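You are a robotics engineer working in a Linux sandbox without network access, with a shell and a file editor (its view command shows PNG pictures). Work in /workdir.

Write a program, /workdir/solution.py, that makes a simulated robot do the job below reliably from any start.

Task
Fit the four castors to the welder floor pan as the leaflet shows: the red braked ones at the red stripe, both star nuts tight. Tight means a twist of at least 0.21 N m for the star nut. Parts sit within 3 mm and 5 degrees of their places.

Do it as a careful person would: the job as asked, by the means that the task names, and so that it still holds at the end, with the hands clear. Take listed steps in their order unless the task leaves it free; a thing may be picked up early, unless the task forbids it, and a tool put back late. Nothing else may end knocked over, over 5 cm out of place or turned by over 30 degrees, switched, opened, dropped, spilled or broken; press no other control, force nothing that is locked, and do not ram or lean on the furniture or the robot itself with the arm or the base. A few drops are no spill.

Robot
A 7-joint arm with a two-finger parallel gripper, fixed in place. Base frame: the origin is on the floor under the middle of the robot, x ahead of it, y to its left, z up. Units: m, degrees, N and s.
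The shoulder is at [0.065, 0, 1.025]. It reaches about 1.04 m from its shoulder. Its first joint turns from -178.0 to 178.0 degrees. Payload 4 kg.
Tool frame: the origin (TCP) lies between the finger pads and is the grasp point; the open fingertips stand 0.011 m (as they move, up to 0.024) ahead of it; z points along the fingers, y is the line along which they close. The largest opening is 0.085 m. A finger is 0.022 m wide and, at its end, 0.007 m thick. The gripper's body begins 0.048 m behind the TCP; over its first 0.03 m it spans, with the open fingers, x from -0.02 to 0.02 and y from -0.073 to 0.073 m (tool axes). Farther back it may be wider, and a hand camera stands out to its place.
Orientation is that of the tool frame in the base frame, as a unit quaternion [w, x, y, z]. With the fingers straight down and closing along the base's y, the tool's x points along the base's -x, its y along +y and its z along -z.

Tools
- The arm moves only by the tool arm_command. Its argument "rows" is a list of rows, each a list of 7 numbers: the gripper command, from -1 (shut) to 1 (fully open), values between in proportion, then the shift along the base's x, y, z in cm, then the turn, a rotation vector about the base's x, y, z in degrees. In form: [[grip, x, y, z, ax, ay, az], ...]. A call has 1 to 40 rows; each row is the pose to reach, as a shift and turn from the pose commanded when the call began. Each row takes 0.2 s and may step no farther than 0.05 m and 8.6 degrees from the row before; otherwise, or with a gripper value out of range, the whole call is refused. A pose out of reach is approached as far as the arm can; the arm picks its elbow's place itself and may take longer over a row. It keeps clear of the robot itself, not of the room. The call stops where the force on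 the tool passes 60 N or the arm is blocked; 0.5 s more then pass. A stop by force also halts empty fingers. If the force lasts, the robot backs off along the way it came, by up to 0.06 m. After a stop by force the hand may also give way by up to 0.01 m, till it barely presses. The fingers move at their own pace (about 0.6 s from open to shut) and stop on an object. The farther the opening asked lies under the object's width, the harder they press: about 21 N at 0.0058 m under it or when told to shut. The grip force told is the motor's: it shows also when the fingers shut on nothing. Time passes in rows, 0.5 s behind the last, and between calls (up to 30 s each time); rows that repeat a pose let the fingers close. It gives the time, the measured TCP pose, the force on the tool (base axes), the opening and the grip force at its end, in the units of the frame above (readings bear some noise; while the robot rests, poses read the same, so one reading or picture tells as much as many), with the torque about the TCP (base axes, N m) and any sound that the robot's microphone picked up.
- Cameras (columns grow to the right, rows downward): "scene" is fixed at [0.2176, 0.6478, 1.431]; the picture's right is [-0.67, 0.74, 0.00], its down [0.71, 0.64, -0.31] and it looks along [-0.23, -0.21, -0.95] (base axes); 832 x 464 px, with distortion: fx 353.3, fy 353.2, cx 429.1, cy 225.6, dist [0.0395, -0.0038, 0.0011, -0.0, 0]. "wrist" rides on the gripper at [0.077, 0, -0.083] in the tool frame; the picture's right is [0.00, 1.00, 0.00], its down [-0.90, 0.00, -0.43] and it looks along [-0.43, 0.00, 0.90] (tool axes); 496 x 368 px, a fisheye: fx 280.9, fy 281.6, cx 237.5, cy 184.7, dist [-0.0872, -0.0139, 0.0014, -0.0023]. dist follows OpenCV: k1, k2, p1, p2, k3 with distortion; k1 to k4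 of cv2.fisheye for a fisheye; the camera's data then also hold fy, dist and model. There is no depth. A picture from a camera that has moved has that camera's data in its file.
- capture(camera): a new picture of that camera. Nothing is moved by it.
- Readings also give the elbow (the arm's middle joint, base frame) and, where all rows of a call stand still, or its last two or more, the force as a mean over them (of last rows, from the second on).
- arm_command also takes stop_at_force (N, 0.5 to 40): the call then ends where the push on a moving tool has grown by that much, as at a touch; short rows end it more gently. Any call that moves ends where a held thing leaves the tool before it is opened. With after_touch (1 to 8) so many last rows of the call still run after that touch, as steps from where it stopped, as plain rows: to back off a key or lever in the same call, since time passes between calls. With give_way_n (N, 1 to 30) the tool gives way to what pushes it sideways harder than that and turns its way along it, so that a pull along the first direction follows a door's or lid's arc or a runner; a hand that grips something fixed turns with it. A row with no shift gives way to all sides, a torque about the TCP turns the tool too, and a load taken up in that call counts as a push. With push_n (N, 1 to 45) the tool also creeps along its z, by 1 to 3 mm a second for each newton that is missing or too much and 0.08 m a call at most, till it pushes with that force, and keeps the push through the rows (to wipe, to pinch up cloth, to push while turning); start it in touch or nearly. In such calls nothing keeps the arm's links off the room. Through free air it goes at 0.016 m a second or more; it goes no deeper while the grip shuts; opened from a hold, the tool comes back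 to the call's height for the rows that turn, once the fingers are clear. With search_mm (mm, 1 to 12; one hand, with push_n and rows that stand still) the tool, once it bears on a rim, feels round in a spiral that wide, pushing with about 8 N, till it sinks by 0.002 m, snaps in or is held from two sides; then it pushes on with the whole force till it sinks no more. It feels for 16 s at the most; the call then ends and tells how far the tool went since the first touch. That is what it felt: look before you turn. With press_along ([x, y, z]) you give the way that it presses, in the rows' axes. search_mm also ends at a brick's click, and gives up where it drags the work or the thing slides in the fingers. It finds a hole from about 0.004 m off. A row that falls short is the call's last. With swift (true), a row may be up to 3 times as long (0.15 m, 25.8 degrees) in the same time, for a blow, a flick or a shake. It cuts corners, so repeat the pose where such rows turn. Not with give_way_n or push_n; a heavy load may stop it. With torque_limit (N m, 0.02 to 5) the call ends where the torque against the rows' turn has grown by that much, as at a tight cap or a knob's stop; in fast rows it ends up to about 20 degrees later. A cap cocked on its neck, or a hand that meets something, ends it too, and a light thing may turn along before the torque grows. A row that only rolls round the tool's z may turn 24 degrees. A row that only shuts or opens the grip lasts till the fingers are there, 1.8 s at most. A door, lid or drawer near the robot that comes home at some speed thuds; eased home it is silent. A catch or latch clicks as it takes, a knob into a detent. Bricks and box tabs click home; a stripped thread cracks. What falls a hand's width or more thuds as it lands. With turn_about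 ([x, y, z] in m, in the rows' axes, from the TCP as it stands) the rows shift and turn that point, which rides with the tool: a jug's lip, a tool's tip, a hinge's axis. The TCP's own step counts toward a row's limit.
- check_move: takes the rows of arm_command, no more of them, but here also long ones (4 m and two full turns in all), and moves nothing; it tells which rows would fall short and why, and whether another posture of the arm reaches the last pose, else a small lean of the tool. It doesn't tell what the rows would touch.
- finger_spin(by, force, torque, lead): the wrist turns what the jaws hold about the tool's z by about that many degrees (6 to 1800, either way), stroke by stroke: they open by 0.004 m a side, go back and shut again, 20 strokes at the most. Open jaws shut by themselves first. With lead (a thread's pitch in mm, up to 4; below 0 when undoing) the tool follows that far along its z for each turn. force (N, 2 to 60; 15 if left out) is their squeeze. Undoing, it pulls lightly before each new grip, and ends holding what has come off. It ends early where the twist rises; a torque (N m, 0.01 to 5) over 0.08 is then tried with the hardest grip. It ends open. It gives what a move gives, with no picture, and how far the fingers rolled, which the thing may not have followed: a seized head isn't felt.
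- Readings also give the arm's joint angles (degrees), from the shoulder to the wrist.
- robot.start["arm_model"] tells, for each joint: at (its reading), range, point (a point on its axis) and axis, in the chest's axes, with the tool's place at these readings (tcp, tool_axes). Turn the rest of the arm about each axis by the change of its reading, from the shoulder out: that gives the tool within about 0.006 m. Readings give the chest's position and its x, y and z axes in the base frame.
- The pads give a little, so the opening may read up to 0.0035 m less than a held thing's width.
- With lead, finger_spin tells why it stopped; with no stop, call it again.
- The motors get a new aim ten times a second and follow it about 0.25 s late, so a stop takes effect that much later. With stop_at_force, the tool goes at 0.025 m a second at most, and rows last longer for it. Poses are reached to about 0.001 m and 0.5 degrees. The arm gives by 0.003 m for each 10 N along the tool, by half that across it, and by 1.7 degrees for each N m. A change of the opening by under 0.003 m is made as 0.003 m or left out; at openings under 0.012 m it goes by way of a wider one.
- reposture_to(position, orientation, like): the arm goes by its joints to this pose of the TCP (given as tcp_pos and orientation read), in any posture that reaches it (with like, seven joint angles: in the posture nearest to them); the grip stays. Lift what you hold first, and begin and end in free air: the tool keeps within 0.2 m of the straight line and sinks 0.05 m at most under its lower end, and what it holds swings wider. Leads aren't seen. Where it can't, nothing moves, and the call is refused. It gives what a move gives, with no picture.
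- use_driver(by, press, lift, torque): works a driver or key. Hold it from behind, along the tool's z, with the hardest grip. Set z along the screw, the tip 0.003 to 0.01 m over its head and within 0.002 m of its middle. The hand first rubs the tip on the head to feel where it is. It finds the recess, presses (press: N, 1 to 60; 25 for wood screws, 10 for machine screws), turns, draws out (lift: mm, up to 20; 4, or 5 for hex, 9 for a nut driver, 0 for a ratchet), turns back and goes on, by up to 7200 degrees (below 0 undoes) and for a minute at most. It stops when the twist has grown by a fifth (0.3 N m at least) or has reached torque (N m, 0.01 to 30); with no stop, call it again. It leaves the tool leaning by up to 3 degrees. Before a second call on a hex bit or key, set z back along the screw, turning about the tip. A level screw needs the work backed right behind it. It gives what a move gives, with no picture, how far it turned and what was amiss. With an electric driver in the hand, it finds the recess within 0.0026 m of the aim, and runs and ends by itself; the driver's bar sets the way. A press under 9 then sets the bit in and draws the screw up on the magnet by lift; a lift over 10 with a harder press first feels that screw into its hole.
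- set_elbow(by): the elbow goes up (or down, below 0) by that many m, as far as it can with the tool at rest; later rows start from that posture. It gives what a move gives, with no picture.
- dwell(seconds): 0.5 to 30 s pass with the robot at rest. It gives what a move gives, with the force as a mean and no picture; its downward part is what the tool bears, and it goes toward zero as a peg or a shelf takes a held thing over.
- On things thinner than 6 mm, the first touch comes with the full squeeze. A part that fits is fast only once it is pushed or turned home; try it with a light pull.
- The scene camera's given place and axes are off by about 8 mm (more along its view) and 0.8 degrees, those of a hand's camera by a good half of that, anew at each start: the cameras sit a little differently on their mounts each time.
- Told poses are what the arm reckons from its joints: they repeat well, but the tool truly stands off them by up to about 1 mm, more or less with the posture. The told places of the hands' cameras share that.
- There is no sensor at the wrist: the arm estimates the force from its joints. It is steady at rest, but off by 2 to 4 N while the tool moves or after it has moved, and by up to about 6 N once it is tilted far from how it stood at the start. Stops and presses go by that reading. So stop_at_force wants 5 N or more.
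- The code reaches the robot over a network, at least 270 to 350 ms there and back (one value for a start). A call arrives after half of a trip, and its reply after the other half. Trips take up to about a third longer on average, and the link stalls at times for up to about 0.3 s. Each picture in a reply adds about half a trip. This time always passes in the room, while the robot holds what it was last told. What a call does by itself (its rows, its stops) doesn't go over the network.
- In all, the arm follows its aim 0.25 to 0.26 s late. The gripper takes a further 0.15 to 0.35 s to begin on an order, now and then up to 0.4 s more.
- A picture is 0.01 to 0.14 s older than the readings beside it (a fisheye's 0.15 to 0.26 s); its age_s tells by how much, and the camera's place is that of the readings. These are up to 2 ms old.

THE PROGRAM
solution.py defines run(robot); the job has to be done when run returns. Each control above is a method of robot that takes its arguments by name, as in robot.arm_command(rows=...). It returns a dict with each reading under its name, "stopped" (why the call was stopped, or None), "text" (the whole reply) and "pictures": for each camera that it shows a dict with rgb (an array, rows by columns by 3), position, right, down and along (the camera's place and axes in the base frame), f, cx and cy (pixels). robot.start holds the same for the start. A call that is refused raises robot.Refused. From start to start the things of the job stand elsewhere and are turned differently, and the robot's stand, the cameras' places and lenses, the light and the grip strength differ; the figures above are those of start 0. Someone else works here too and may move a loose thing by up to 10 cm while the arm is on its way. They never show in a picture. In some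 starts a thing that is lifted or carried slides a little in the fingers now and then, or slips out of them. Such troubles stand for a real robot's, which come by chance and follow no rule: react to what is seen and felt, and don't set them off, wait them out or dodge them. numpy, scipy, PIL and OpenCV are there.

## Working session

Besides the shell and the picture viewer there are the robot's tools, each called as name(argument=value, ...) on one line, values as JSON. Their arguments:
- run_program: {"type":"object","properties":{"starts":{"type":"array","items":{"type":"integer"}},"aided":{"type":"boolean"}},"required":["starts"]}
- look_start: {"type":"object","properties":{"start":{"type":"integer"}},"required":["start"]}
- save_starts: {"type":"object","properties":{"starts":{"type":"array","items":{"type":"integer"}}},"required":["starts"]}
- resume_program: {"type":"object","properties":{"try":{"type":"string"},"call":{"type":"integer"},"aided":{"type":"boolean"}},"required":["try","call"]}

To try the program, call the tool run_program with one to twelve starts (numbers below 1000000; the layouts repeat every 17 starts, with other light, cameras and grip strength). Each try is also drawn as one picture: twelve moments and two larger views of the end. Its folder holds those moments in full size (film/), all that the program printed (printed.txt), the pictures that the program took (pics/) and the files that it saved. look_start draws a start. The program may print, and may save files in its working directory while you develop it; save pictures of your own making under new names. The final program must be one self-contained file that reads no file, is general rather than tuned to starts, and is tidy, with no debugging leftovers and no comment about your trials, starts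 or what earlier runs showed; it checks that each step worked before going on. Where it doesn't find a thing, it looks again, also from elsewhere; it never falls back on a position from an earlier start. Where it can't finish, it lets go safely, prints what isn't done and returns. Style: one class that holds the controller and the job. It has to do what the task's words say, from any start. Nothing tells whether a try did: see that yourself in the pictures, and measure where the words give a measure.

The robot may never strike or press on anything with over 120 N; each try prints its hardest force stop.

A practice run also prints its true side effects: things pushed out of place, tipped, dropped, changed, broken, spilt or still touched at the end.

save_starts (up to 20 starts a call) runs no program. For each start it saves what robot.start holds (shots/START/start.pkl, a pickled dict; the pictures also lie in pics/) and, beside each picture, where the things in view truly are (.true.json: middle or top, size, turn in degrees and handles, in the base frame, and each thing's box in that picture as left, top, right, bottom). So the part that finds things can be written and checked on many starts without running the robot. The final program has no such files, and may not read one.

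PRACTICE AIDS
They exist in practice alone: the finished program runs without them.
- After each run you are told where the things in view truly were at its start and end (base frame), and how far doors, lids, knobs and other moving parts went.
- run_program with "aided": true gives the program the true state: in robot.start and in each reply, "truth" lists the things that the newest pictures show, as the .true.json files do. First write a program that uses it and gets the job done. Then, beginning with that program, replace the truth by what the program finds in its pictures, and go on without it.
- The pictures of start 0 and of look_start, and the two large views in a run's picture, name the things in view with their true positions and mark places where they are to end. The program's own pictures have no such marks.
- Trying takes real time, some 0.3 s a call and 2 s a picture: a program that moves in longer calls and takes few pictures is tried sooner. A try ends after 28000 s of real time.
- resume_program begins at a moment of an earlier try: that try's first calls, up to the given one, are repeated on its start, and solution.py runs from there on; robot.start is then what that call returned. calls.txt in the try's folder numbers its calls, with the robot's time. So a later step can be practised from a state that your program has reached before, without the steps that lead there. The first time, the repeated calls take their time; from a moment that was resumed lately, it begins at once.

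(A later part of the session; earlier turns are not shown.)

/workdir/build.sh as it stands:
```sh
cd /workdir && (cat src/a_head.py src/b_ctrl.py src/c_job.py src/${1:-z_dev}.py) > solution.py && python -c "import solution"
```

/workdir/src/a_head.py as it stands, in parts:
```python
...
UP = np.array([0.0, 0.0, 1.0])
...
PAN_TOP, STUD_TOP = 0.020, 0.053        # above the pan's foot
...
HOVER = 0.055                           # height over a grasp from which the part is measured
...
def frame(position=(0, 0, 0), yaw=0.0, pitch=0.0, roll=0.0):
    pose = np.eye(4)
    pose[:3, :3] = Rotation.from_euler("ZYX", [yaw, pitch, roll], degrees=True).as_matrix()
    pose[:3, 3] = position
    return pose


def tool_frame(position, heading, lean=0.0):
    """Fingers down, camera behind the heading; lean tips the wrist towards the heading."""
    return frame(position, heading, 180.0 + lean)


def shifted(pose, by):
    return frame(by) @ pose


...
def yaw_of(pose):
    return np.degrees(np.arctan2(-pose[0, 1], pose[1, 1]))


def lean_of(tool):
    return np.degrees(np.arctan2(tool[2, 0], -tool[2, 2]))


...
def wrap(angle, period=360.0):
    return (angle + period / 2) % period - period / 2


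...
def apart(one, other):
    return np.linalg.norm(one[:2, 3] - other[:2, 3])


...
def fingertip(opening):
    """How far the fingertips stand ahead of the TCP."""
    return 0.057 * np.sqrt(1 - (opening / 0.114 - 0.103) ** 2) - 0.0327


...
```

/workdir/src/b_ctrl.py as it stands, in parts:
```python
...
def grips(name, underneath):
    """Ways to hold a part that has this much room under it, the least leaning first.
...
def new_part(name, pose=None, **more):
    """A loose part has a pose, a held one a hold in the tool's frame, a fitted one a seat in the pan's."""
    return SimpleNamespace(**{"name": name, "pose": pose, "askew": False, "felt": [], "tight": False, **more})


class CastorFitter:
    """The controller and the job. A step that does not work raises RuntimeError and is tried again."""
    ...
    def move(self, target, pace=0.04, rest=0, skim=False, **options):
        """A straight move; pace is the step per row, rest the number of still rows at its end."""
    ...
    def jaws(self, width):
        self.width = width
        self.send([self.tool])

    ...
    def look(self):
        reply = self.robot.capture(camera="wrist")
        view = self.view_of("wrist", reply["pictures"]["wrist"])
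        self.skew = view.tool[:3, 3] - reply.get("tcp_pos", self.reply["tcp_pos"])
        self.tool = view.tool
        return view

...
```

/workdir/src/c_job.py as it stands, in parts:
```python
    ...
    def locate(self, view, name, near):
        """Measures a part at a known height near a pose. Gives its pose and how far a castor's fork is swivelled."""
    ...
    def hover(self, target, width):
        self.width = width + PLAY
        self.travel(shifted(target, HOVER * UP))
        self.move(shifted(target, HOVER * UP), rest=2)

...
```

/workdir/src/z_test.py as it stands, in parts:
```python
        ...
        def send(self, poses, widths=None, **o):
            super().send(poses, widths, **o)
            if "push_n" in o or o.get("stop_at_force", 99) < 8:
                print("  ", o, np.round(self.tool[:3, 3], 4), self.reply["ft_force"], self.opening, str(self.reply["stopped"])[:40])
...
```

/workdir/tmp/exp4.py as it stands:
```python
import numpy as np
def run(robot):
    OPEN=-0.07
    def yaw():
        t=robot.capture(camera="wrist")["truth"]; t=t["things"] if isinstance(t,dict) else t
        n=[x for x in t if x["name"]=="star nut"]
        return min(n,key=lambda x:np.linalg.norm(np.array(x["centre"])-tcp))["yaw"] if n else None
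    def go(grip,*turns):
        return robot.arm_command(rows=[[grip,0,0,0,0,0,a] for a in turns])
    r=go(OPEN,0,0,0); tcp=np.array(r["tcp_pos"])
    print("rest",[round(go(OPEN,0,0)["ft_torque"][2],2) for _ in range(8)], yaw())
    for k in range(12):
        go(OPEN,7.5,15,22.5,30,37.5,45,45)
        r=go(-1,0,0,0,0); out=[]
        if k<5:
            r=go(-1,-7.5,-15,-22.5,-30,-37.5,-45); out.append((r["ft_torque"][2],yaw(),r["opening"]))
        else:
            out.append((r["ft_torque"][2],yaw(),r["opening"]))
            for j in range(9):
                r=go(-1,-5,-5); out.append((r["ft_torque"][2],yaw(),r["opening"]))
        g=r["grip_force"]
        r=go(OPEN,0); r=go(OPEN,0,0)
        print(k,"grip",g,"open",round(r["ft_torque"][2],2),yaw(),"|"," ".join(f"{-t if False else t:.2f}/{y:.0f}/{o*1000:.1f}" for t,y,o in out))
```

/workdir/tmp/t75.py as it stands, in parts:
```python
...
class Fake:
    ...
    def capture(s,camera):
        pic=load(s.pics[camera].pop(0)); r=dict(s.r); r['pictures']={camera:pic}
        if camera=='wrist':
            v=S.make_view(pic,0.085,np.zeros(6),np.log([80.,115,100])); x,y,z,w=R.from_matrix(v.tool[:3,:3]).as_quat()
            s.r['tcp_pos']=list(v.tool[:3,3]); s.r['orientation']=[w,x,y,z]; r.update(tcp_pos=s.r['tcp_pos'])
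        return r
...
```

resume_program(try="039_start227", call=420)

```text
start 227: the program ran to its end; ended at 1258 s after 170 calls; force stops 0; side effects: none; picture: runs/043_start227/film.png
truly, at the start (base frame, m): welder floor pan middle [0.364, 0.478, 0.756], turned 132.0 degrees; braked castor middle [0.503, 0.299, 0.732], turned -166.0 degrees; braked castor middle [0.216, 0.626, 0.732], turned 174.0 degrees; clamp bar middle [0.187, 0.454, 0.739], turned 55.0 degrees; wide washer middle [0.22, 0.374, 0.746], turned -45.0 degrees; plain castor middle [0.29, 0.769, 0.732], turned 98.0 degrees; plain castor middle [0.629, 0.364, 0.732], turned 155.0 degrees; clamp bar middle [0.384, 0.235, 0.739], turned -80.0 degrees; wide washer middle [0.261, 0.333, 0.746], turned -45.0 degrees; star nut middle [0.142, 0.405, 0.736], turned -27.0 degrees; star nut middle [0.326, 0.297, 0.736], turned 37.0 degrees; braked castor wheel middle [0.489, 0.295, 0.771], turned to -0.0 degrees (shut 0.0, open 360.0); braked castor fork middle [0.498, 0.297, 0.752], turned to 0.0 degrees (shut 0.0, open 360.0); braked castor pedal middle [0.469, 0.291, 0.742], turned to -0.0 degrees (shut 0.0, open 24.0); plain castor wheel middle [0.617, 0.369, 0.771], turned to -0.0 degrees (shut 0.0, open 360.0); plain castor fork middle [0.625, 0.366, 0.752], turned to 0.0 degrees (shut 0.0, open 360.0)
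truly, at the end (base frame, m): welder floor pan middle [0.363, 0.477, 0.756], turned 133.0 degrees; braked castor middle [0.376, 0.366, 0.752], turned -137.0 degrees; braked castor middle [0.472, 0.456, 0.752], turned 43.0 degrees; clamp bar middle [0.423, 0.411, 0.761], turned 134.0 degrees; wide washer middle [0.22, 0.374, 0.746], turned -45.0 degrees; plain castor middle [0.35, 0.587, 0.752], turned 43.0 degrees; plain castor middle [0.253, 0.498, 0.752], turned -137.0 degrees; clamp bar middle [0.302, 0.543, 0.761], turned 134.0 degrees; wide washer middle [0.261, 0.333, 0.746], turned -45.0 degrees; star nut middle [0.142, 0.405, 0.736], turned -27.0 degrees; star nut middle [0.305, 0.282, 0.736], turned 25.0 degrees; braked castor wheel middle [0.365, 0.357, 0.791], turned to 1.7 degrees (shut 0.0, open 360.0); braked castor wheel middle [0.482, 0.465, 0.791], turned to 13.8 degrees (shut 0.0, open 360.0); braked castor fork middle [0.372, 0.362, 0.772], turned to -1.6 degrees (shut 0.0, open 360.0); braked castor fork middle [0.475, 0.459, 0.772], turned to 0.9 degrees (shut 0.0, open 360.0); braked castor pedal middle [0.35, 0.343, 0.762], turned to -0.0 degrees (shut 0.0, open 24.0)
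truly, parts that move: braked castor wheel turns from 0 (shut) to 360 (open) degrees: -0 at the start, -11.2 to 46.6 on the way, 1.7 at the end; braked castor fork turns from 0 (shut) to 360 (open) degrees: 0 at the start, -1.6 to 15.2 on the way, -1.6 at the end; braked castor pedal turns from 0 (shut) to 24 (open) degrees: -0 at the start, -0 to 0.1 on the way, -0 at the end; plain castor wheel turns from 0 (shut) to 360 (open) degrees: -0 at the start, -2 to 0.5 on the way, 0.5 at the end; plain castor fork turns from 0 (shut) to 360 (open) degrees: 0 at the start, -0.7 to 0.2 on the way, -0.3 at the end; braked castor wheel turns from 0 (shut) to 360 (open) degrees: -0 at the start, -0 to -0 on the way, -0 at the end; braked castor wheel turns from 0 (shut) to 360 (open) degrees: -0 at the start, -0 to -0 on the way, -0 at the end; braked castor wheel turns from 0 (shut) to 360 (open) degrees: 0.2 at the start, 0.2 to 0.2 on the way, 0.2 at the end
977 loose [('clamp ', [0.187, 0.454, 0.73], False), ('star n', [0.143, 0.405, 0.73], False), ('star n', [0.306, 0.282, 0.73], False), ('washer', [0.261, 0.333, 0.745], False), ('washer', [0.22, 0.374, 0.745], False), ('clamp ', [0.351, 0.308, 0.742], np.True_)] fitted 4
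   {'stop_at_force': 5} [0.3544 0.2956 0.7795] [-0.2, 2.6, 0.3] 0.0 stopped in row 20: the force on the tool
   {'push_n': 6, 'press_along': [0, 0, -1]} [0.3925 0.233  0.7538] [-2.3, 4.6, 4.7] 0.0 None
1063 loose [('clamp ', [0.187, 0.454, 0.73], False), ('star n', [0.143, 0.404, 0.73], False), ('star n', [0.306, 0.282, 0.73], False), ('washer', [0.261, 0.333, 0.745], False), ('washer', [0.22, 0.374, 0.745], False), ('clamp ', [0.351, 0.305, 0.742], np.True_)] fitted 4
   {'stop_at_force': 7} [0.4404 0.2438 0.7655] [-2.4, -0.1, -1.0] 0.0248 stopped in row 13: the force on the tool
1135 loose [('clamp ', [0.187, 0.454, 0.73], False), ('star n', [0.143, 0.404, 0.73], False), ('star n', [0.306, 0.282, 0.73], False), ('washer', [0.261, 0.333, 0.745], False), ('washer', [0.22, 0.374, 0.745], False), ('clamp ', [0.434, 0.239, 0.73], False)] fitted 4
   {'stop_at_force': 7} [0.3019 0.5431 0.7776] [-0.5, -0.4, 0.3] 0.0255 stopped in row 39: the force on the tool
1203 loose [('clamp ', [0.187, 0.454, 0.73], False), ('star n', [0.143, 0.404, 0.73], False), ('star n', [0.306, 0.282, 0.73], False), ('washer', [0.261, 0.333, 0.745], False), ('washer', [0.22, 0.374, 0.745], False)] fitted 5
   {'stop_at_force': 7} [0.4237 0.4109 0.7819] [-0.4, -0.1, -0.1] 0.0255 stopped in row 38: the force on the tool
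1258 loose [('star n', [0.143, 0.404, 0.73], False), ('star n', [0.306, 0.282, 0.73], False), ('washer', [0.261, 0.333, 0.745], False), ('washer', [0.22, 0.374, 0.745], False)] fitted 6
```

```bash
cd /workdir; awk '$2>600 && $2<634' runs/042_start231/calls.txt | tr '\n' ';'; ls runs/042_start231/pics | head -3; cd tmp; cat > mkexp.py <<'E'
import sys,base64,zlib
blob=base64.b64encode(zlib.compress(open('dev_231.pkl','rb').read())).decode()
open('/workdir/src/z_test.py','w').write(f'''

def run(robot):
    import pickle, base64, zlib
    f = CastorFitter(robot)
    vars(f).update(pickle.loads(zlib.decompress(base64.b64decode("{blob}"))))
    f.loose = [p for p in f.loose if p.name != "washer"]
    f.look()
    def truth():
        t = [t for t in robot.capture(camera="wrist")["truth"] if t["name"] == "wide washer" and t["centre"][0] > 0.36]
        return t[0] if t else None
    def show(tag):
        print("   ", tag, round(f.tool[2, 3], 4), f.reply["ft_force"], f.opening, f.reply["grip_force"], str(f.reply["stopped"])[:36])
    pose = frame((0.419, 0.473, f.pan[2, 3] + PAN_TOP), 0)
    for ask, push in {sys.argv[1]}:
        part = new_part("washer", pose)
        grip = [g for g in grips("washer", 0) if abs(lean_of(g.tool)) < 1 and abs(wrap(yaw_of(g.tool) + 135)) < 1][0]
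        f.hover(pose @ grip.tool, grip.width)
        t = truth()
        pose, _ = f.locate(f.look(), "washer", frame(np.r_[np.array(t["centre"][:2]) - 0.001, pose[2, 3]]))
        target = pose @ grip.tool
        f.move(shifted(target, 0.04 * UP))
        f.jaws(0.029)
        f.move(shifted(target, 0.006 * UP), pace=0.01, rest=1, stop_at_force=10)
        f.move(shifted(target, -0.006 * UP), pace=0.001, stop_at_force=5)
        f.send([f.tool] * 3, push_n=push)
        print("ask", ask, "push", push)
        show("down")
        for a in ask:
            f.width = a
            f.send([f.tool] * 5, push_n=push)
            show("shut")
        base = f.tool
        f.move(shifted(f.tool, 0.008 * UP), pace=0.004, rest=10)
        show("lifted")
        t = truth()
        print("   ", t and (t["centre"], t["tilt"]))
        f.move(shifted(base, 0.001 * UP), pace=0.002)
        f.jaws(0.04)
        f.move(shifted(f.tool, HOVER * UP), pace=0.015)
''')
E
python mkexp.py "[((0.021,),4),((0.0225,),4),((0.021,0.0),4),((0.0,),10),((0.021,),8),((0.019,),4),((0.0,),4)]"; cd ..; sh build.sh z_test
```

```text
329 600.3 s capture;330 603.5 s arm_command;331 603.8 s capture;332 610.0 s arm_command;333 612.1 s arm_command;334 614.1 s arm_command;335 615.5 s set_elbow;336 617.1 s arm_command;337 618.7 s arm_command;338 620.1 s arm_command;339 620.4 s capture;340 621.8 s arm_command;341 623.0 s arm_command;342 625.3 s arm_command;343 628.3 s arm_command;344 629.7 s arm_command;345 632.2 s arm_command;346 633.8 s arm_command;296_wrist.json
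296_wrist.png
300_wrist.json
```

resume_program(try="042_start231", call=331, aided=true)

```text
start 231: the program ran to its end; ended at 767 s after 114 calls; force stops 0; side effects: none; picture: runs/044_start231/film.png
truly, at the start (base frame, m): welder floor pan middle [0.4, 0.513, 0.756], turned -45.0 degrees; braked castor middle [0.45, 0.306, 0.732], turned 45.0 degrees; braked castor middle [0.135, 0.685, 0.732], turned -41.0 degrees; clamp bar middle [0.211, 0.586, 0.739], turned -73.0 degrees; wide washer middle [0.297, 0.323, 0.746], turned -42.0 degrees; plain castor middle [0.282, 0.78, 0.732], turned 105.0 degrees; plain castor middle [0.59, 0.417, 0.732], turned 145.0 degrees; clamp bar middle [0.477, 0.186, 0.739], turned 30.0 degrees; wide washer middle [0.34, 0.284, 0.746], turned -42.0 degrees; star nut middle [0.221, 0.331, 0.736], turned -85.0 degrees; star nut middle [0.267, 0.381, 0.736], turned 89.0 degrees; braked castor wheel middle [0.46, 0.316, 0.771], turned to -0.0 degrees (shut 0.0, open 360.0); braked castor fork middle [0.453, 0.31, 0.752], turned to 0.0 degrees (shut 0.0, open 360.0); braked castor pedal middle [0.474, 0.33, 0.742], turned to -0.0 degrees (shut 0.0, open 24.0); washer rest middle [0.318, 0.304, 0.737], turned -42.0 degrees; plain castor wheel middle [0.578, 0.425, 0.771], turned to -0.0 degrees (shut 0.0, open 360.0)
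truly, at the end (base frame, m): welder floor pan middle [0.405, 0.508, 0.756], turned -45.0 degrees; braked castor middle [0.388, 0.618, 0.752], turned 45.0 degrees; braked castor middle [0.295, 0.525, 0.752], turned -135.0 degrees; clamp bar middle [0.342, 0.572, 0.761], turned -44.0 degrees; wide washer middle [0.439, 0.462, 0.751], turned 153.0 degrees; plain castor middle [0.515, 0.491, 0.752], turned 45.0 degrees; plain castor middle [0.423, 0.398, 0.752], turned -135.0 degrees; clamp bar middle [0.469, 0.445, 0.761], turned 134.0 degrees; wide washer middle [0.341, 0.571, 0.77], turned -8.0 degrees; star nut middle [0.221, 0.331, 0.736], turned -85.0 degrees; star nut middle [0.267, 0.381, 0.736], turned 89.0 degrees; plain castor wheel middle [0.413, 0.388, 0.791], turned to -0.1 degrees (shut 0.0, open 360.0); plain castor fork middle [0.419, 0.394, 0.772], turned to -0.4 degrees (shut 0.0, open 360.0); plain castor wheel middle [0.525, 0.501, 0.791], turned to 0.3 degrees (shut 0.0, open 360.0); plain castor fork middle [0.519, 0.495, 0.772], turned to -0.7 degrees (shut 0.0, open 360.0); braked castor wheel middle [0.285, 0.515, 0.791], turned to -0.3 degrees (shut 0.0, open 360.0)
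truly, parts that move: braked castor wheel turns from 0 (shut) to 360 (open) degrees: -0 at the start, -0.4 to 0.1 on the way, -0.3 at the end; braked castor fork turns from 0 (shut) to 360 (open) degrees: 0 at the start, -0.2 to 0.1 on the way, -0.1 at the end; braked castor pedal turns from 0 (shut) to 24 (open) degrees: -0 at the start, -0 to -0 on the way, -0 at the end; plain castor wheel turns from 0 (shut) to 360 (open) degrees: -0 at the start, -0.3 to 0.5 on the way, 0.5 at the end; plain castor fork turns from 0 (shut) to 360 (open) degrees: -0.4 at the start, -0.4 to -0.4 on the way, -0.4 at the end; plain castor fork turns from 0 (shut) to 360 (open) degrees: -0.7 at the start, -0.7 to -0.7 on the way, -0.7 at the end; plain castor wheel turns from 0 (shut) to 360 (open) degrees: -0.3 at the start, -0.3 to -0.3 on the way, -0.3 at the end; plain castor wheel turns from 0 (shut) to 360 (open) degrees: 0.5 at the start, 0.5 to 0.5 on the way, 0.5 at the end
ask (0.021,) push 4
    down 0.774 [-1.6, -0.3, 4.9] 0.0288 0.0 None
    shut 0.7773 [-1.8, 1.7, 4.0] 0.018 2.5 None
    lifted 0.7817 [-1.0, 0.5, 1.2] 0.0185 0.1 stopped in row 3: the held thing lef
    ([0.42, 0.475, 0.751], 180)
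ask (0.0225,) push 4
    down 0.7741 [-2.4, -1.3, 4.3] 0.0293 0.0 None
    shut 0.7747 [-2.3, -1.3, 4.7] 0.0229 11.7 None
    lifted 0.7808 [-2.4, -0.4, 1.2] 0.022 0.2 stopped in row 3: the held thing lef
    ([0.421, 0.474, 0.751], 180)
ask (0.021, 0.0) push 4
    down 0.7742 [-0.8, -2.1, 5.0] 0.0293 0.1 None
    shut 0.7772 [-1.1, 0.1, 1.7] 0.0172 0.0 stopped in row 5: the held thing lef
    shut 0.7769 [-1.7, -0.6, 4.2] 0.0 29.7 None
    lifted 0.7823 [-0.4, -0.2, 0.1] 0.0 32.6 stopped in row 4: the held thing lef
    ([0.421, 0.474, 0.751], 180)
ask (0.0,) push 10
    down 0.7736 [-4.6, -3.4, 10.0] 0.0288 0.4 None
    shut 0.7764 [-2.6, -0.1, 1.2] 0.0 31.6 stopped in row 3: the held thing lef
    lifted 0.7838 [-1.9, 0.8, 0.1] 0.0 32.2 None
    ([0.43, 0.468, 0.751], 180)
ask (0.021,) push 8
    down 0.7794 [-3.2, 2.2, 1.4] 0.0288 0.0 None
    shut 0.7766 [-1.9, 0.2, 8.0] 0.0209 0.3 None
    lifted 0.7796 [-1.7, 1.6, -0.3] 0.0209 0.0 None
    ([0.43, 0.468, 0.751], 180)
ask (0.019,) push 4
    down 0.7739 [-4.7, 1.7, 4.6] 0.0284 0.0 None
    shut 0.7771 [-2.6, 0.4, 2.0] 0.0172 0.4 stopped in row 3: the held thing lef
    lifted 0.7851 [-1.9, 0.1, 0.7] 0.02 0.0 None
    ([0.434, 0.466, 0.751], 180)
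ask (0.0,) push 4
    down 0.7874 [-2.9, -1.3, 4.5] 0.0293 0.0 None
    shut 0.7772 [-0.6, 0.2, 1.8] 0.0 30.8 None
    lifted 0.7847 [-0.6, 0.2, 0.9] 0.0 30.5 None
    ([0.435, 0.465, 0.751], 180)
```

```bash
cd /workdir; grep -l "push_n=4" runs/*/solution.py | sed 's/_start.*//' | sort -u | tr '\n' ' '; echo; for f in runs/0[2-3]*/printed.txt; do if grep -qiE "washer.*(left|missed|not sit|flat)|(left|missed).*washer" $f; then echo "== $f"; grep -iE "washer.*(left|missed|not sit|flat)|(left|missed).*washer|Not done|^Done" $f | cut -c1-140 | head -4; fi; done 2>/dev/null | head -50; ls runs | sed 's/_start/ /' | awk '{a[$1]=a[$1]" "$2} END{for(k in a) print k":"a[k]}' | sort | sed -n 15,36p | cut -c1-70
```

```text
runs/023 runs/024 runs/025 runs/026 runs/027 runs/028 runs/029 runs/030 runs/034 runs/037 runs/038 runs/039 runs/042 runs/043 runs/044 
== runs/024_start46/printed.txt
662 the plain castor is not where it was | 777 the plain castor could not be lifted ( | 1228 the fingers missed the washer | 1304 no washer 
== runs/028_start67/printed.txt
SETBACK 445 the clamp bar does not sit in its place | SETBACK 730 the washer left the fingers | SETBACK 801 the washer left the fingers | SE
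== runs/029_start50/printed.txt
SETBACK 850 the arm did not get through (stopped in row 5: t | SETBACK 1305 no washer can be reached | SETBACK 1404 the fingers missed the s
== runs/039_start231/printed.txt
Setback after 475 s: the washer does not sit in its place
Not done: fit a washer, fit a star nut, fit a star nut, tighten a star nut, tighten a star nut
017: 30 31 32 33
018: 34 35 36 37 38 39 40 41 42 43 44 45
019: 36
020: 45
021: 43
022: 41
023: 46 47 48 49 50 52
024: 46 52
025: 47 48 49 50 54 57
026: 43 46 47 48 50 52 54 57
027: 43 46 47 48 50 52 57
028: 60 61 62 63 64 65 66 67 68 69 70 71
029: 50
030: 71
034: 120 60 62 64 66 67 68 71 72 73 74 75
035: 71
036: 64
037: 200 201 202 203 204 205 206 207 208 209 210 211
038: 212 213 214 215 216 217 218 219 220 221 222 223
039: 224 225 226 227 228 229 230 231 232 233 234 235
040: 231
041: 231
```

```bash
cd /workdir; for r in 024_start46 028_start67 029_start50; do echo "== $r"; tail -3 runs/$r/printed.txt | cut -c1-900; done; ls tmp | tr '\n' ' ' | cut -c1-900; for r in runs/0[01]*/solution.py runs/02[0-2]*/solution.py; do grep -l "push_n=4\|flat" $r; done | sed 's/_start.*//' | sort -u | tr '\n' ' '; grep -h -i "washer" runs/026*/printed.txt runs/027*/printed.txt | grep -iv "^  " | grep -i "flat\|drop\|test" | cut -c1-200 | head
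```

```text
== 024_start46
662 the plain castor is not where it was | 777 the plain castor could not be lifted ( | 1228 the fingers missed the washer | 1304 no washer can be reached | 1337 no washer can be reached | 1370 no was NOT DONE: fit a washer, fit a star nut, fit a star nut, tigh
== 028_start67
SETBACK 445 the clamp bar does not sit in its place | SETBACK 730 the washer left the fingers | SETBACK 801 the washer left the fingers | SETBACK 831 no washer can be reached | SETBACK 873 no washer can be reached | SETBACK 912 no washer can be reached | SETBACK 951 no washer can be reached | SETBAC
== 029_start50
SETBACK 850 the arm did not get through (stopped in row 5: t | SETBACK 1305 no washer can be reached | SETBACK 1404 the fingers missed the star nut | SETBACK 1892 no star nut was found | SETBACK 1929 the star nut is not where it was | DONE
a.png a_head.bak2 b.png bench.pkl c.png cal.py col.py d.png dev_227.pkl dev_231.pkl e1.py e2.py e3.py e4.py e5.py e6.py e60.py e61.py e62.py e63.py e64.py e65.py e66.py e67.py e7.py e70.py e71.py e72.py e73.py e74.py e8.py e9.py ed.py exp4.py fallen.pkl h_new.txt h_old.txt hand.py lay.py lay2.py lg.sh m.png m1.png m2.png m455.png m461.png meas.py mkdev.py mkexp.py mont.py o0.txt o1.txt o2.txt off.py p0.txt p1.txt s_a.png s_b.png s_c.png sb.sh show.py sol_037.py sol_039.py src_034 src_039 src_hooks src_v1 src_v2 state_037_start202.pkl state_037_start203.pkl state_039_start227.pkl state_039_start231.pkl t1.py t10.py t11.py t12.py t13.py t14.py t15.py t16.py t17.py t18.py t19.py t2.py t20.py t21.py t22.py t23.py t24.py t25.py t26.py t27.py t28.py t29.py t3.py t30.py t31.py t4.py t40.py t41.py t42.py t43.py t44.py t45.py t46.py t5.py t50.py t51.py t52.py t53.py t54.py t55.py t56.py t57.py t5
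runs/007 runs/008 runs/009 runs/010 runs/011 runs/012 runs/013 runs/014 runs/015 runs/016 runs/017 runs/018 runs/019 runs/020 runs/021 runs/022 
```

```bash
cd /workdir; grep -l "push_n=4\|push_n=" tmp/e*.py tmp/exp4.py src/z_*.py 2>/dev/null | tr '\n' ' '; ls src; ls runs | grep -E '^0(0[0-9]|1[0-6]|3[1-3])' | tr '\n' ' '; for r in 019_start36 020_start45 021_start43 022_start41; do echo "== $r"; head -c 700 runs/$r/printed.txt; done
```

```text
src/z_test.py a_head.py
b_ctrl.py
c_job.py
z_dev.py
z_exp.py
z_exp2.py
z_exp3.py
z_final.py
z_test.py
002_start1 003_start2 005_start12 006_start12 007_start0 007_start1 007_start10 007_start11 007_start2 007_start3 007_start4 007_start5 007_start6 007_start7 007_start8 007_start9 008_start1 009_start1 010_start1 011_start12 011_start3 011_start9 012_start1 013_start12 014_start13 014_start14 014_start15 014_start16 014_start17 014_start19 014_start20 014_start21 015_start13 016_start13 == 019_start36
  stop: 854 stopped in row 3: the torque grew by the amount asked; the commanded pose is now the measured one
  stop: 876 stopped in row 3: the torque grew by the amount asked; the commanded pose is now the measured one
  stop: 944 stopped in row 8: the torque grew by the amount asked; the commanded pose is now the measured one
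  stop: 960 stopped in row 9: the torque grew by the amount asked; the commanded pose is now the measured one
  stop: 968 stopped in row 10: the torque grew by the amount asked; the commanded pose is now the measured one
  stop: 985 stopped in row 10: the torque grew by the amount asked; the commanded pose is now the measured one
  stop: 1011 stopped in row 7: the tor== 020_start45
  stop: 1041 stopped in row 3: the torque grew by the amount asked; the commanded pose is now the measured one
  stop: 1074 stopped in row 5: the torque grew by the amount asked; the commanded pose is now the measured one
  stop: 1142 stopped in row 12: the torque grew by the amount asked; the commanded pose is now the measured one
  stop: 1174 stopped in row 7: the torque grew by the amount asked; the commanded pose is now the measured one
  stop: 1182 stopped in row 7: the torque grew by the amount asked; the commanded pose is now the measured one
  stop: 1197 stopped in row 5: the torque grew by the amount asked; the commanded pose is now the measured one
0 45/-0.02/45 S0/-0.01/0 45/-0.03== 021_start43
tcp [0.41 0.49 0.85] tw -29 lean 35 side 0.06 [0.06 0.26 0.33] [  77   39   20  107 -144   -7  116] 
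tcp [0.41 0.49 0.85] tw -29 lean 35 side 0.06 [0.06 0.25 0.33] [  76   38   20  107 -144   -8  116] 
tcp [0.31 0.44 0.85] tw -31 lean 35 side 0.10 [-0.03  0.23  0.35] [  98   33   38  126 -147    6  116] 
tcp [0.31 0.44 0.85] tw -31 lean 35 side 0.10 [-0.03  0.23  0.35] [  97   33   38  126 -147    6  116] 
tcp [0.31 0.43 0.85] tw 26 lean 20 side -0.16 [0.26 0.09 0.32] [  20   42  -53  111 -125  -32  156] 
tcp [0.31 0.43 0.85] tw 25 lean 20 side -0.12 [0.22 0.11 0.34] [  28   36  -39  111 -143  -24  171] 
  stop: 442 stopped in row 4: the arm was blocked; the commanded pose is now the measure== 022_start41
  stop: 767 stopped in row 7: the held thing left the tool; the commanded pose is now the measured one
touch 0.0 0.005 touch z -0.5 f 2.9 backed f 1.7 shut z 0.6 f 4.2 open 22.9 -> 0.0 washer z 0.731 under tcp 52.3 tilt 0
  stop: 789 stopped in row 3: the held thing left the tool; the commanded pose is now the measured one
touch 0.001 0.005 touch z -0.6 f 1.3 backed f 0.0 shut z 2.2 f 2.4 open 0.0 -> 0.0 washer z 0.731 under tcp 33.8 tilt 0
  stop: 810 stopped in row 3: the held thing left the tool; the commanded pose is now the measured one
touch 0.002 0.005 touch z -0.8 f -0.4 backed f -0.9 shut z 1.9 f 2.9 open 0.0 -> 0.0 washer z 0.731 under tcp 33.3 tilt 0
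touch 0.0027 0.005 touch z -0.
```

```bash
cd /workdir; cut -c1-170 runs/022_start41/printed.txt | grep -v "stop:" | head -30; sed -n '/^def run/,$p' runs/022_start41/solution.py | tail -45; grep -v "^  " runs/028_start67/printed.txt | grep -i "washer" | cut -c1-160 | head
```

```text
touch 0.0 0.005 touch z -0.5 f 2.9 backed f 1.7 shut z 0.6 f 4.2 open 22.9 -> 0.0 washer z 0.731 under tcp 52.3 tilt 0
touch 0.001 0.005 touch z -0.6 f 1.3 backed f 0.0 shut z 2.2 f 2.4 open 0.0 -> 0.0 washer z 0.731 under tcp 33.8 tilt 0
touch 0.002 0.005 touch z -0.8 f -0.4 backed f -0.9 shut z 1.9 f 2.9 open 0.0 -> 0.0 washer z 0.731 under tcp 33.3 tilt 0
touch 0.0027 0.005 touch z -0.4 f 2.0 backed f 0.3 shut z 2.3 f -0.4 open 0.0 -> 0.0 washer z 0.731 under tcp 54.9 tilt 0
push 4 0.005 touch z -0.5 f 1.4 backed f 5.1 shut z 0.0 f 5.1 open 22.9 -> 22.9 washer z 0.760 under tcp 22.6 tilt 0
touch 0.002 0.008 touch z -1.2 f 0.5 backed f 0.6 shut z 2.0 f 2.7 open 0.0 -> 0.0 washer z 0.731 under tcp 33.9 tilt 0
def run(robot):
    f = Dev(Spy(robot)); f.log = lambda *a: None; f.mount = np.array([0.004332690455324335, 0.005232531512246683, 0.004807490560171176, 0.004789280042880169, -0.0021140480798691706, 0.002735937813294579]); f.bench = 0.730270
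    pose = frame([0.1093395294865248, 0.4899562909525574, 0.7301225913350736])
    def truth():
        f.look(); t = f.robot.truth; t = t["things"] if isinstance(t, dict) else t
        n = min((x for x in t if x["name"] == "wide washer"), key=lambda x: np.linalg.norm(x["centre"] - pose[:3, 3]))
        return n["centre"], n["tilt"]
    yaw = yaw_of(f.tool); f.look()
    for mode, back, play in (("touch", 0.0, 0.005), ("touch", 0.001, 0.005), ("touch", 0.002, 0.005), ("touch", 0.0027, 0.005), ("push", 4, 0.005), ("touch", 0.002, 0.008)):
        f.width = 0.024 + 0.016
        grasp = lambda p: tool_frame(p[:3, 3] - fingertip(0.024) * -UP, yaw)
        f.move(shifted(grasp(pose), HOVER * UP), rest=2)
        pose = f.locate(f.look(), "washer", pose, 0.012)
        if pose is None: print("lost"); break
        f.jaws(0.024 + play)
        f.move(shifted(grasp(pose), 0.006 * UP), pace=0.01, rest=1)
        f.move(shifted(grasp(pose), -0.006 * UP), pace=0.001, stop_at_force=5)
        z0, f0 = (f.tool[2, 3] - grasp(pose)[2, 3]) / MM, f.reply["ft_force"][2]
        if mode == "touch":
            f.move(shifted(f.tool, back * UP), rest=1); f1 = f.reply["ft_force"][2]
            f.jaws(0.0); f.send([f.tool] * 2)
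        else:
            f.send([f.tool] * 3, push_n=back); f1 = f.reply["ft_force"][2]
            f.width = 0.0; f.send([f.tool] * 5, push_n=back)
        z1, f2, op = (f.tool[2, 3] - grasp(pose)[2, 3]) / MM, f.reply["ft_force"][2], f.opening / MM
        f.move(shifted(f.tool, 0.03 * UP), pace=0.005)
        f.move(shifted(f.tool, np.array([0.04, 0, 0.03]))); f.move(shifted(f.tool, np.array([-0.04, 0, -0.03])))
        c, tilt = truth()
        print(mode, back, play, "touch z %.1f f %.1f backed f %.1f shut z %.1f f %.1f open %.1f -> %.1f washer z %.3f under tcp %.1f tilt %d" % (z0, f0, f1, z1, f2, op, f.opening / MM, c[2], (f.tool[2, 3] - c[2]) / MM, tilt))
        f.move(shifted(grasp(pose), 0.001 * UP), pace=0.005); f.jaws(0.04)
SETBACK 445 the clamp bar does not sit in its place | SETBACK 730 the washer left the fingers | SETBACK 801 the washer left the fingers | SETBACK 831 no washer 
```

```bash
cd /workdir/tmp; cat > mkexp.py <<'E'
import sys,base64,zlib
blob=base64.b64encode(zlib.compress(open('dev_231.pkl','rb').read())).decode()
open('/workdir/src/z_test.py','w').write(f'''

def run(robot):
    import pickle, base64, zlib
    f = CastorFitter(robot)
    vars(f).update(pickle.loads(zlib.decompress(base64.b64decode("{blob}"))))
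    f.loose = [p for p in f.loose if p.name != "washer"]
    f.look()
    def truth():
        t = [t for t in robot.capture(camera="wrist")["truth"] if t["name"] == "wide washer" and t["centre"][1] < 0.55]
        return t[0] if t else None
    def show(tag):
        print(tag, "z%.1f" % ((f.tool[2, 3] - z0) * 1000), "F%.0f" % f.reply["ft_force"][2], "o%.1f" % (f.opening * 1000), "g%.0f" % f.reply["grip_force"], "LEFT" * ("left" in str(f.reply["stopped"])), end=" | ")
    top = f.pan[2, 3] + PAN_TOP
    pose = frame((0.419, 0.473, top), 0)
    def here():
        f.hover(tool_frame(pose[:3, 3] + 0.024 * UP, -135), 0.024)
        t = truth()
        return f.locate(f.look(), "washer", frame(np.r_[np.array(t["centre"][:2]) - 0.001, top]))[0]
    for ask, push, lean, start in {sys.argv[1]}:
        pose = here()
        if apart(pose, f.pan) > 0.02:
            f.jaws(0.0)
            tool = tool_frame(pose[:3, 3] + 0.026 * UP, -135)
            f.move(shifted(tool, 0.01 * UP), rest=1)
            f.move(shifted(tool, -0.01 * UP), pace=0.001, stop_at_force=5)
            f.move(shifted(f.tool, np.r_[f.pan[:2, 3] - pose[:2, 3], 0]), pace=0.002, push_n=6)
            f.move(shifted(f.tool, HOVER * UP))
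            pose = frame(np.r_[f.pan[:2, 3], top])
            pose = here()
        target = tool_frame(pose[:3, 3], -135, lean) @ frame((0.0105 * np.sign(lean), 0, -fingertip(0.024)))
        z0 = target[2, 3]
        f.move(shifted(target, 0.04 * UP))
        f.jaws(start)
        f.move(shifted(target, 0.006 * UP), pace=0.01, rest=1, stop_at_force=10)
        f.move(shifted(target, -0.006 * UP), pace=0.001, stop_at_force=5)
        f.send([f.tool] * (3 + int(push // 5)), push_n=push, press_along=[0, 0, -1])
        print(ask, push, lean, start, end=": ")
        show("down")
        for a in ask:
            f.width = a
            f.send([f.tool] * 5, push_n=push, press_along=[0, 0, -1])
            show("shut")
        f.move(shifted(target, 0.008 * UP), pace=0.001, rest=5)
        show("lifted")
        f.send([f.tool] * 20)
        t = truth()
        print(t and (t["centre"], t["tilt"]))
        f.move(shifted(target, 0.001 * UP), pace=0.002)
        f.jaws(0.04)
        f.move(shifted(f.tool, HOVER * UP), pace=0.015)
''')
E
python mkexp.py "[((0.023,),4,0,.029),((0.0225,),8,0,.029),((0.022,),12,0,.029),((0.0,),20,0,.029),((0.0225,),6,30,.029),((0.0,),6,30,.029),((0.0225,),6,10,.029),((0.0,),6,10,.029),((0.0225,),6,45,.029),((0.0,),6,45,.029)]"; cd ..; sh build.sh z_test
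```

```text
(no output)
```

resume_program(try="042_start231", call=331, aided=true)

```text
start 231: the program ran to its end; ended at 924 s after 181 calls; force stops 0; side effects: none; picture: runs/045_start231/film.png
truly, at the start (base frame, m): welder floor pan middle [0.4, 0.513, 0.756], turned -45.0 degrees; braked castor middle [0.45, 0.306, 0.732], turned 45.0 degrees; braked castor middle [0.135, 0.685, 0.732], turned -41.0 degrees; clamp bar middle [0.211, 0.586, 0.739], turned -73.0 degrees; wide washer middle [0.297, 0.323, 0.746], turned -42.0 degrees; plain castor middle [0.282, 0.78, 0.732], turned 105.0 degrees; plain castor middle [0.59, 0.417, 0.732], turned 145.0 degrees; clamp bar middle [0.477, 0.186, 0.739], turned 30.0 degrees; wide washer middle [0.34, 0.284, 0.746], turned -42.0 degrees; star nut middle [0.221, 0.331, 0.736], turned -85.0 degrees; star nut middle [0.267, 0.381, 0.736], turned 89.0 degrees; braked castor wheel middle [0.46, 0.316, 0.771], turned to -0.0 degrees (shut 0.0, open 360.0); braked castor fork middle [0.453, 0.31, 0.752], turned to 0.0 degrees (shut 0.0, open 360.0); braked castor pedal middle [0.474, 0.33, 0.742], turned to -0.0 degrees (shut 0.0, open 24.0); washer rest middle [0.318, 0.304, 0.737], turned -42.0 degrees; plain castor wheel middle [0.578, 0.425, 0.771], turned to -0.0 degrees (shut 0.0, open 360.0)
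truly, at the end (base frame, m): welder floor pan middle [0.399, 0.513, 0.756], turned -45.0 degrees; braked castor middle [0.383, 0.623, 0.752], turned 45.0 degrees; braked castor middle [0.289, 0.53, 0.752], turned -135.0 degrees; clamp bar middle [0.336, 0.577, 0.761], turned -44.0 degrees; wide washer middle [0.399, 0.507, 0.751], turned 152.0 degrees; plain castor middle [0.509, 0.496, 0.752], turned 45.0 degrees; clamp bar middle [0.463, 0.449, 0.761], turned 136.0 degrees; wide washer middle [0.335, 0.577, 0.77], turned -8.0 degrees; star nut middle [0.221, 0.331, 0.736], turned -85.0 degrees; star nut middle [0.267, 0.381, 0.736], turned 89.0 degrees; plain castor wheel middle [0.407, 0.393, 0.791], turned to -0.3 degrees (shut 0.0, open 360.0); plain castor fork middle [0.413, 0.399, 0.772], turned to -0.4 degrees (shut 0.0, open 360.0); braked castor wheel middle [0.28, 0.52, 0.791], turned to -0.4 degrees (shut 0.0, open 360.0); braked castor fork middle [0.286, 0.527, 0.772], turned to -0.2 degrees (shut 0.0, open 360.0); plain castor wheel middle [0.519, 0.506, 0.791], turned to 0.5 degrees (shut 0.0, open 360.0); plain castor fork middle [0.513, 0.499, 0.772], turned to -0.7 degrees (shut 0.0, open 360.0)
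truly, parts that move: braked castor wheel turns from 0 (shut) to 360 (open) degrees: -0 at the start, -0.4 to 0.1 on the way, -0.4 at the end; braked castor fork turns from 0 (shut) to 360 (open) degrees: 0 at the start, -0.2 to 0.1 on the way, -0.2 at the end; braked castor pedal turns from 0 (shut) to 24 (open) degrees: -0 at the start, -0 to -0 on the way, -0 at the end; plain castor wheel turns from 0 (shut) to 360 (open) degrees: -0 at the start, -0.3 to 0.5 on the way, -0.3 at the end; braked castor wheel turns from 0 (shut) to 360 (open) degrees: -0.4 at the start, -0.4 to -0.4 on the way, -0.4 at the end; braked castor fork turns from 0 (shut) to 360 (open) degrees: -0.2 at the start, -0.2 to -0.2 on the way, -0.2 at the end; braked castor wheel turns from 0 (shut) to 360 (open) degrees: 0.1 at the start, 0.1 to 0.1 on the way, 0.1 at the end; braked castor fork turns from 0 (shut) to 360 (open) degrees: 0.1 at the start, 0.1 to 0.1 on the way, 0.1 at the end
(0.023,) 4 0 0.029: down z-0.5 F4 o28.8 g0  | shut z0.3 F4 o22.9 g6  | lifted z5.5 F-0 o24.0 g0  | ([0.402, 0.51, 0.751], 180)
(0.0225,) 8 0 0.029: down z0.1 F8 o29.3 g1  | shut z0.4 F1 o22.9 g1 LEFT | lifted z7.7 F0 o22.9 g2  | ([0.402, 0.51, 0.759], 179)
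(0.022,) 12 0 0.029: down z0.0 F13 o29.3 g1  | shut z0.5 F12 o22.9 g1  | lifted z0.8 F1 o22.9 g1  | ([0.402, 0.508, 0.752], 179)
(0.0,) 20 0 0.029: down z-0.1 F20 o29.3 g3  | shut z0.5 F20 o22.9 g38  | lifted z0.4 F9 o22.9 g38  | ([0.401, 0.511, 0.751], 180)
(0.0225,) 6 30 0.029: down z0.5 F7 o28.8 g0  | shut z0.6 F6 o22.9 g12  | lifted z4.5 F1 o22.9 g13  | ([0.401, 0.507, 0.755], 179)
(0.0,) 6 30 0.029: down z-0.4 F7 o29.3 g0  | shut z0.0 F6 o22.9 g38  | lifted z4.8 F1 o22.9 g38  | ([0.4, 0.507, 0.756], 179)
(0.0225,) 6 10 0.029: down z0.4 F7 o28.8 g0  | shut z0.8 F6 o22.9 g10  | lifted z5.8 F1 o22.9 g10  | ([0.399, 0.507, 0.756], 179)
(0.0,) 6 10 0.029: down z-0.3 F5 o29.3 g1  | shut z0.3 F5 o22.9 g37  | lifted z5.0 F0 o22.9 g38  | ([0.397, 0.506, 0.756], 179)
(0.0225,) 6 45 0.029: down z0.5 F6 o29.3 g1  | shut z0.8 F4 o22.9 g2  | lifted z6.0 F1 o22.9 g2  | ([0.397, 0.507, 0.757], 179)
(0.0,) 6 45 0.029: down z0.5 F7 o28.8 g1  | shut z0.9 F6 o22.9 g38  | lifted z5.1 F0 o22.9 g38  | ([0.397, 0.507, 0.756], 179)
```

```bash
cd /workdir; ls; ls src tmp | head -150; wc -l src/*; cat build.sh
```

```text
base.py
build.sh
lib.py
pics
runs
shots
solution.py
src
start0
tmp
src:
a_head.py
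b_ctrl.py
c_job.py
z_dev.py
z_exp.py
z_exp2.py
z_exp3.py
z_final.py
z_test.py

tmp:
a.png
a_head.bak2
b.png
bench.pkl
c.png
cal.py
col.py
d.png
dev_227.pkl
dev_231.pkl
e1.py
e2.py
e3.py
e4.py
e5.py
e6.py
e60.py
e61.py
e62.py
e63.py
e64.py
e65.py
e66.py
e67.py
e7.py
e70.py
e71.py
e72.py
e73.py
e74.py
e8.py
e9.py
ed.py
exp4.py
fallen.pkl
h_new.txt
h_old.txt
hand.py
lay.py
lay2.py
lg.sh
m.png
m1.png
m2.png
m455.png
m461.png
meas.py
mkdev.py
mkexp.py
mont.py
o0.txt
o1.txt
o2.txt
off.py
p0.txt
p1.txt
s_a.png
s_b.png
s_c.png
sb.sh
show.py
sol_037.py
sol_039.py
src_034
src_039
src_hooks
src_v1
src_v2
state_037_start202.pkl
state_037_start203.pkl
state_039_start227.pkl
state_039_start231.pkl
t1.py
t10.py
t11.py
t12.py
t13.py
t14.py
t15.py
t16.py
t17.py
t18.py
t19.py
t2.py
t20.py
t21.py
t22.py
t23.py
t24.py
t25.py
t26.py
t27.py
t28.py
t29.py
t3.py
t30.py
t31.py
t4.py
t40.py
t41.py
t42.py
t43.py
t44.py
t45.py
t46.py
t5.py
t50.py
t51.py
t52.py
t53.py
t54.py
t55.py
t56.py
t57.py
t58.py
t59.py
t6.py
t60.py
t61.py
t62.py
t63.py
t64.py
t7.py
t70.py
t71.py
t72.py
t73.py
t74.py
t75.py
t76.py
t77.py
t78.py
t79.py
t8.py
t80.py
t81.py
t82.py
t83.py
   670 src/a_head.py
   326 src/b_ctrl.py
   723 src/c_job.py
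    72 src/z_dev.py
   120 src/z_exp.py
   123 src/z_exp2.py
    31 src/z_exp3.py
     0 src/z_final.py
    51 src/z_test.py
  2116 total
cd /workdir && (cat src/a_head.py src/b_ctrl.py src/c_job.py src/${1:-z_dev}.py) > solution.py && python -c "import solution"
```

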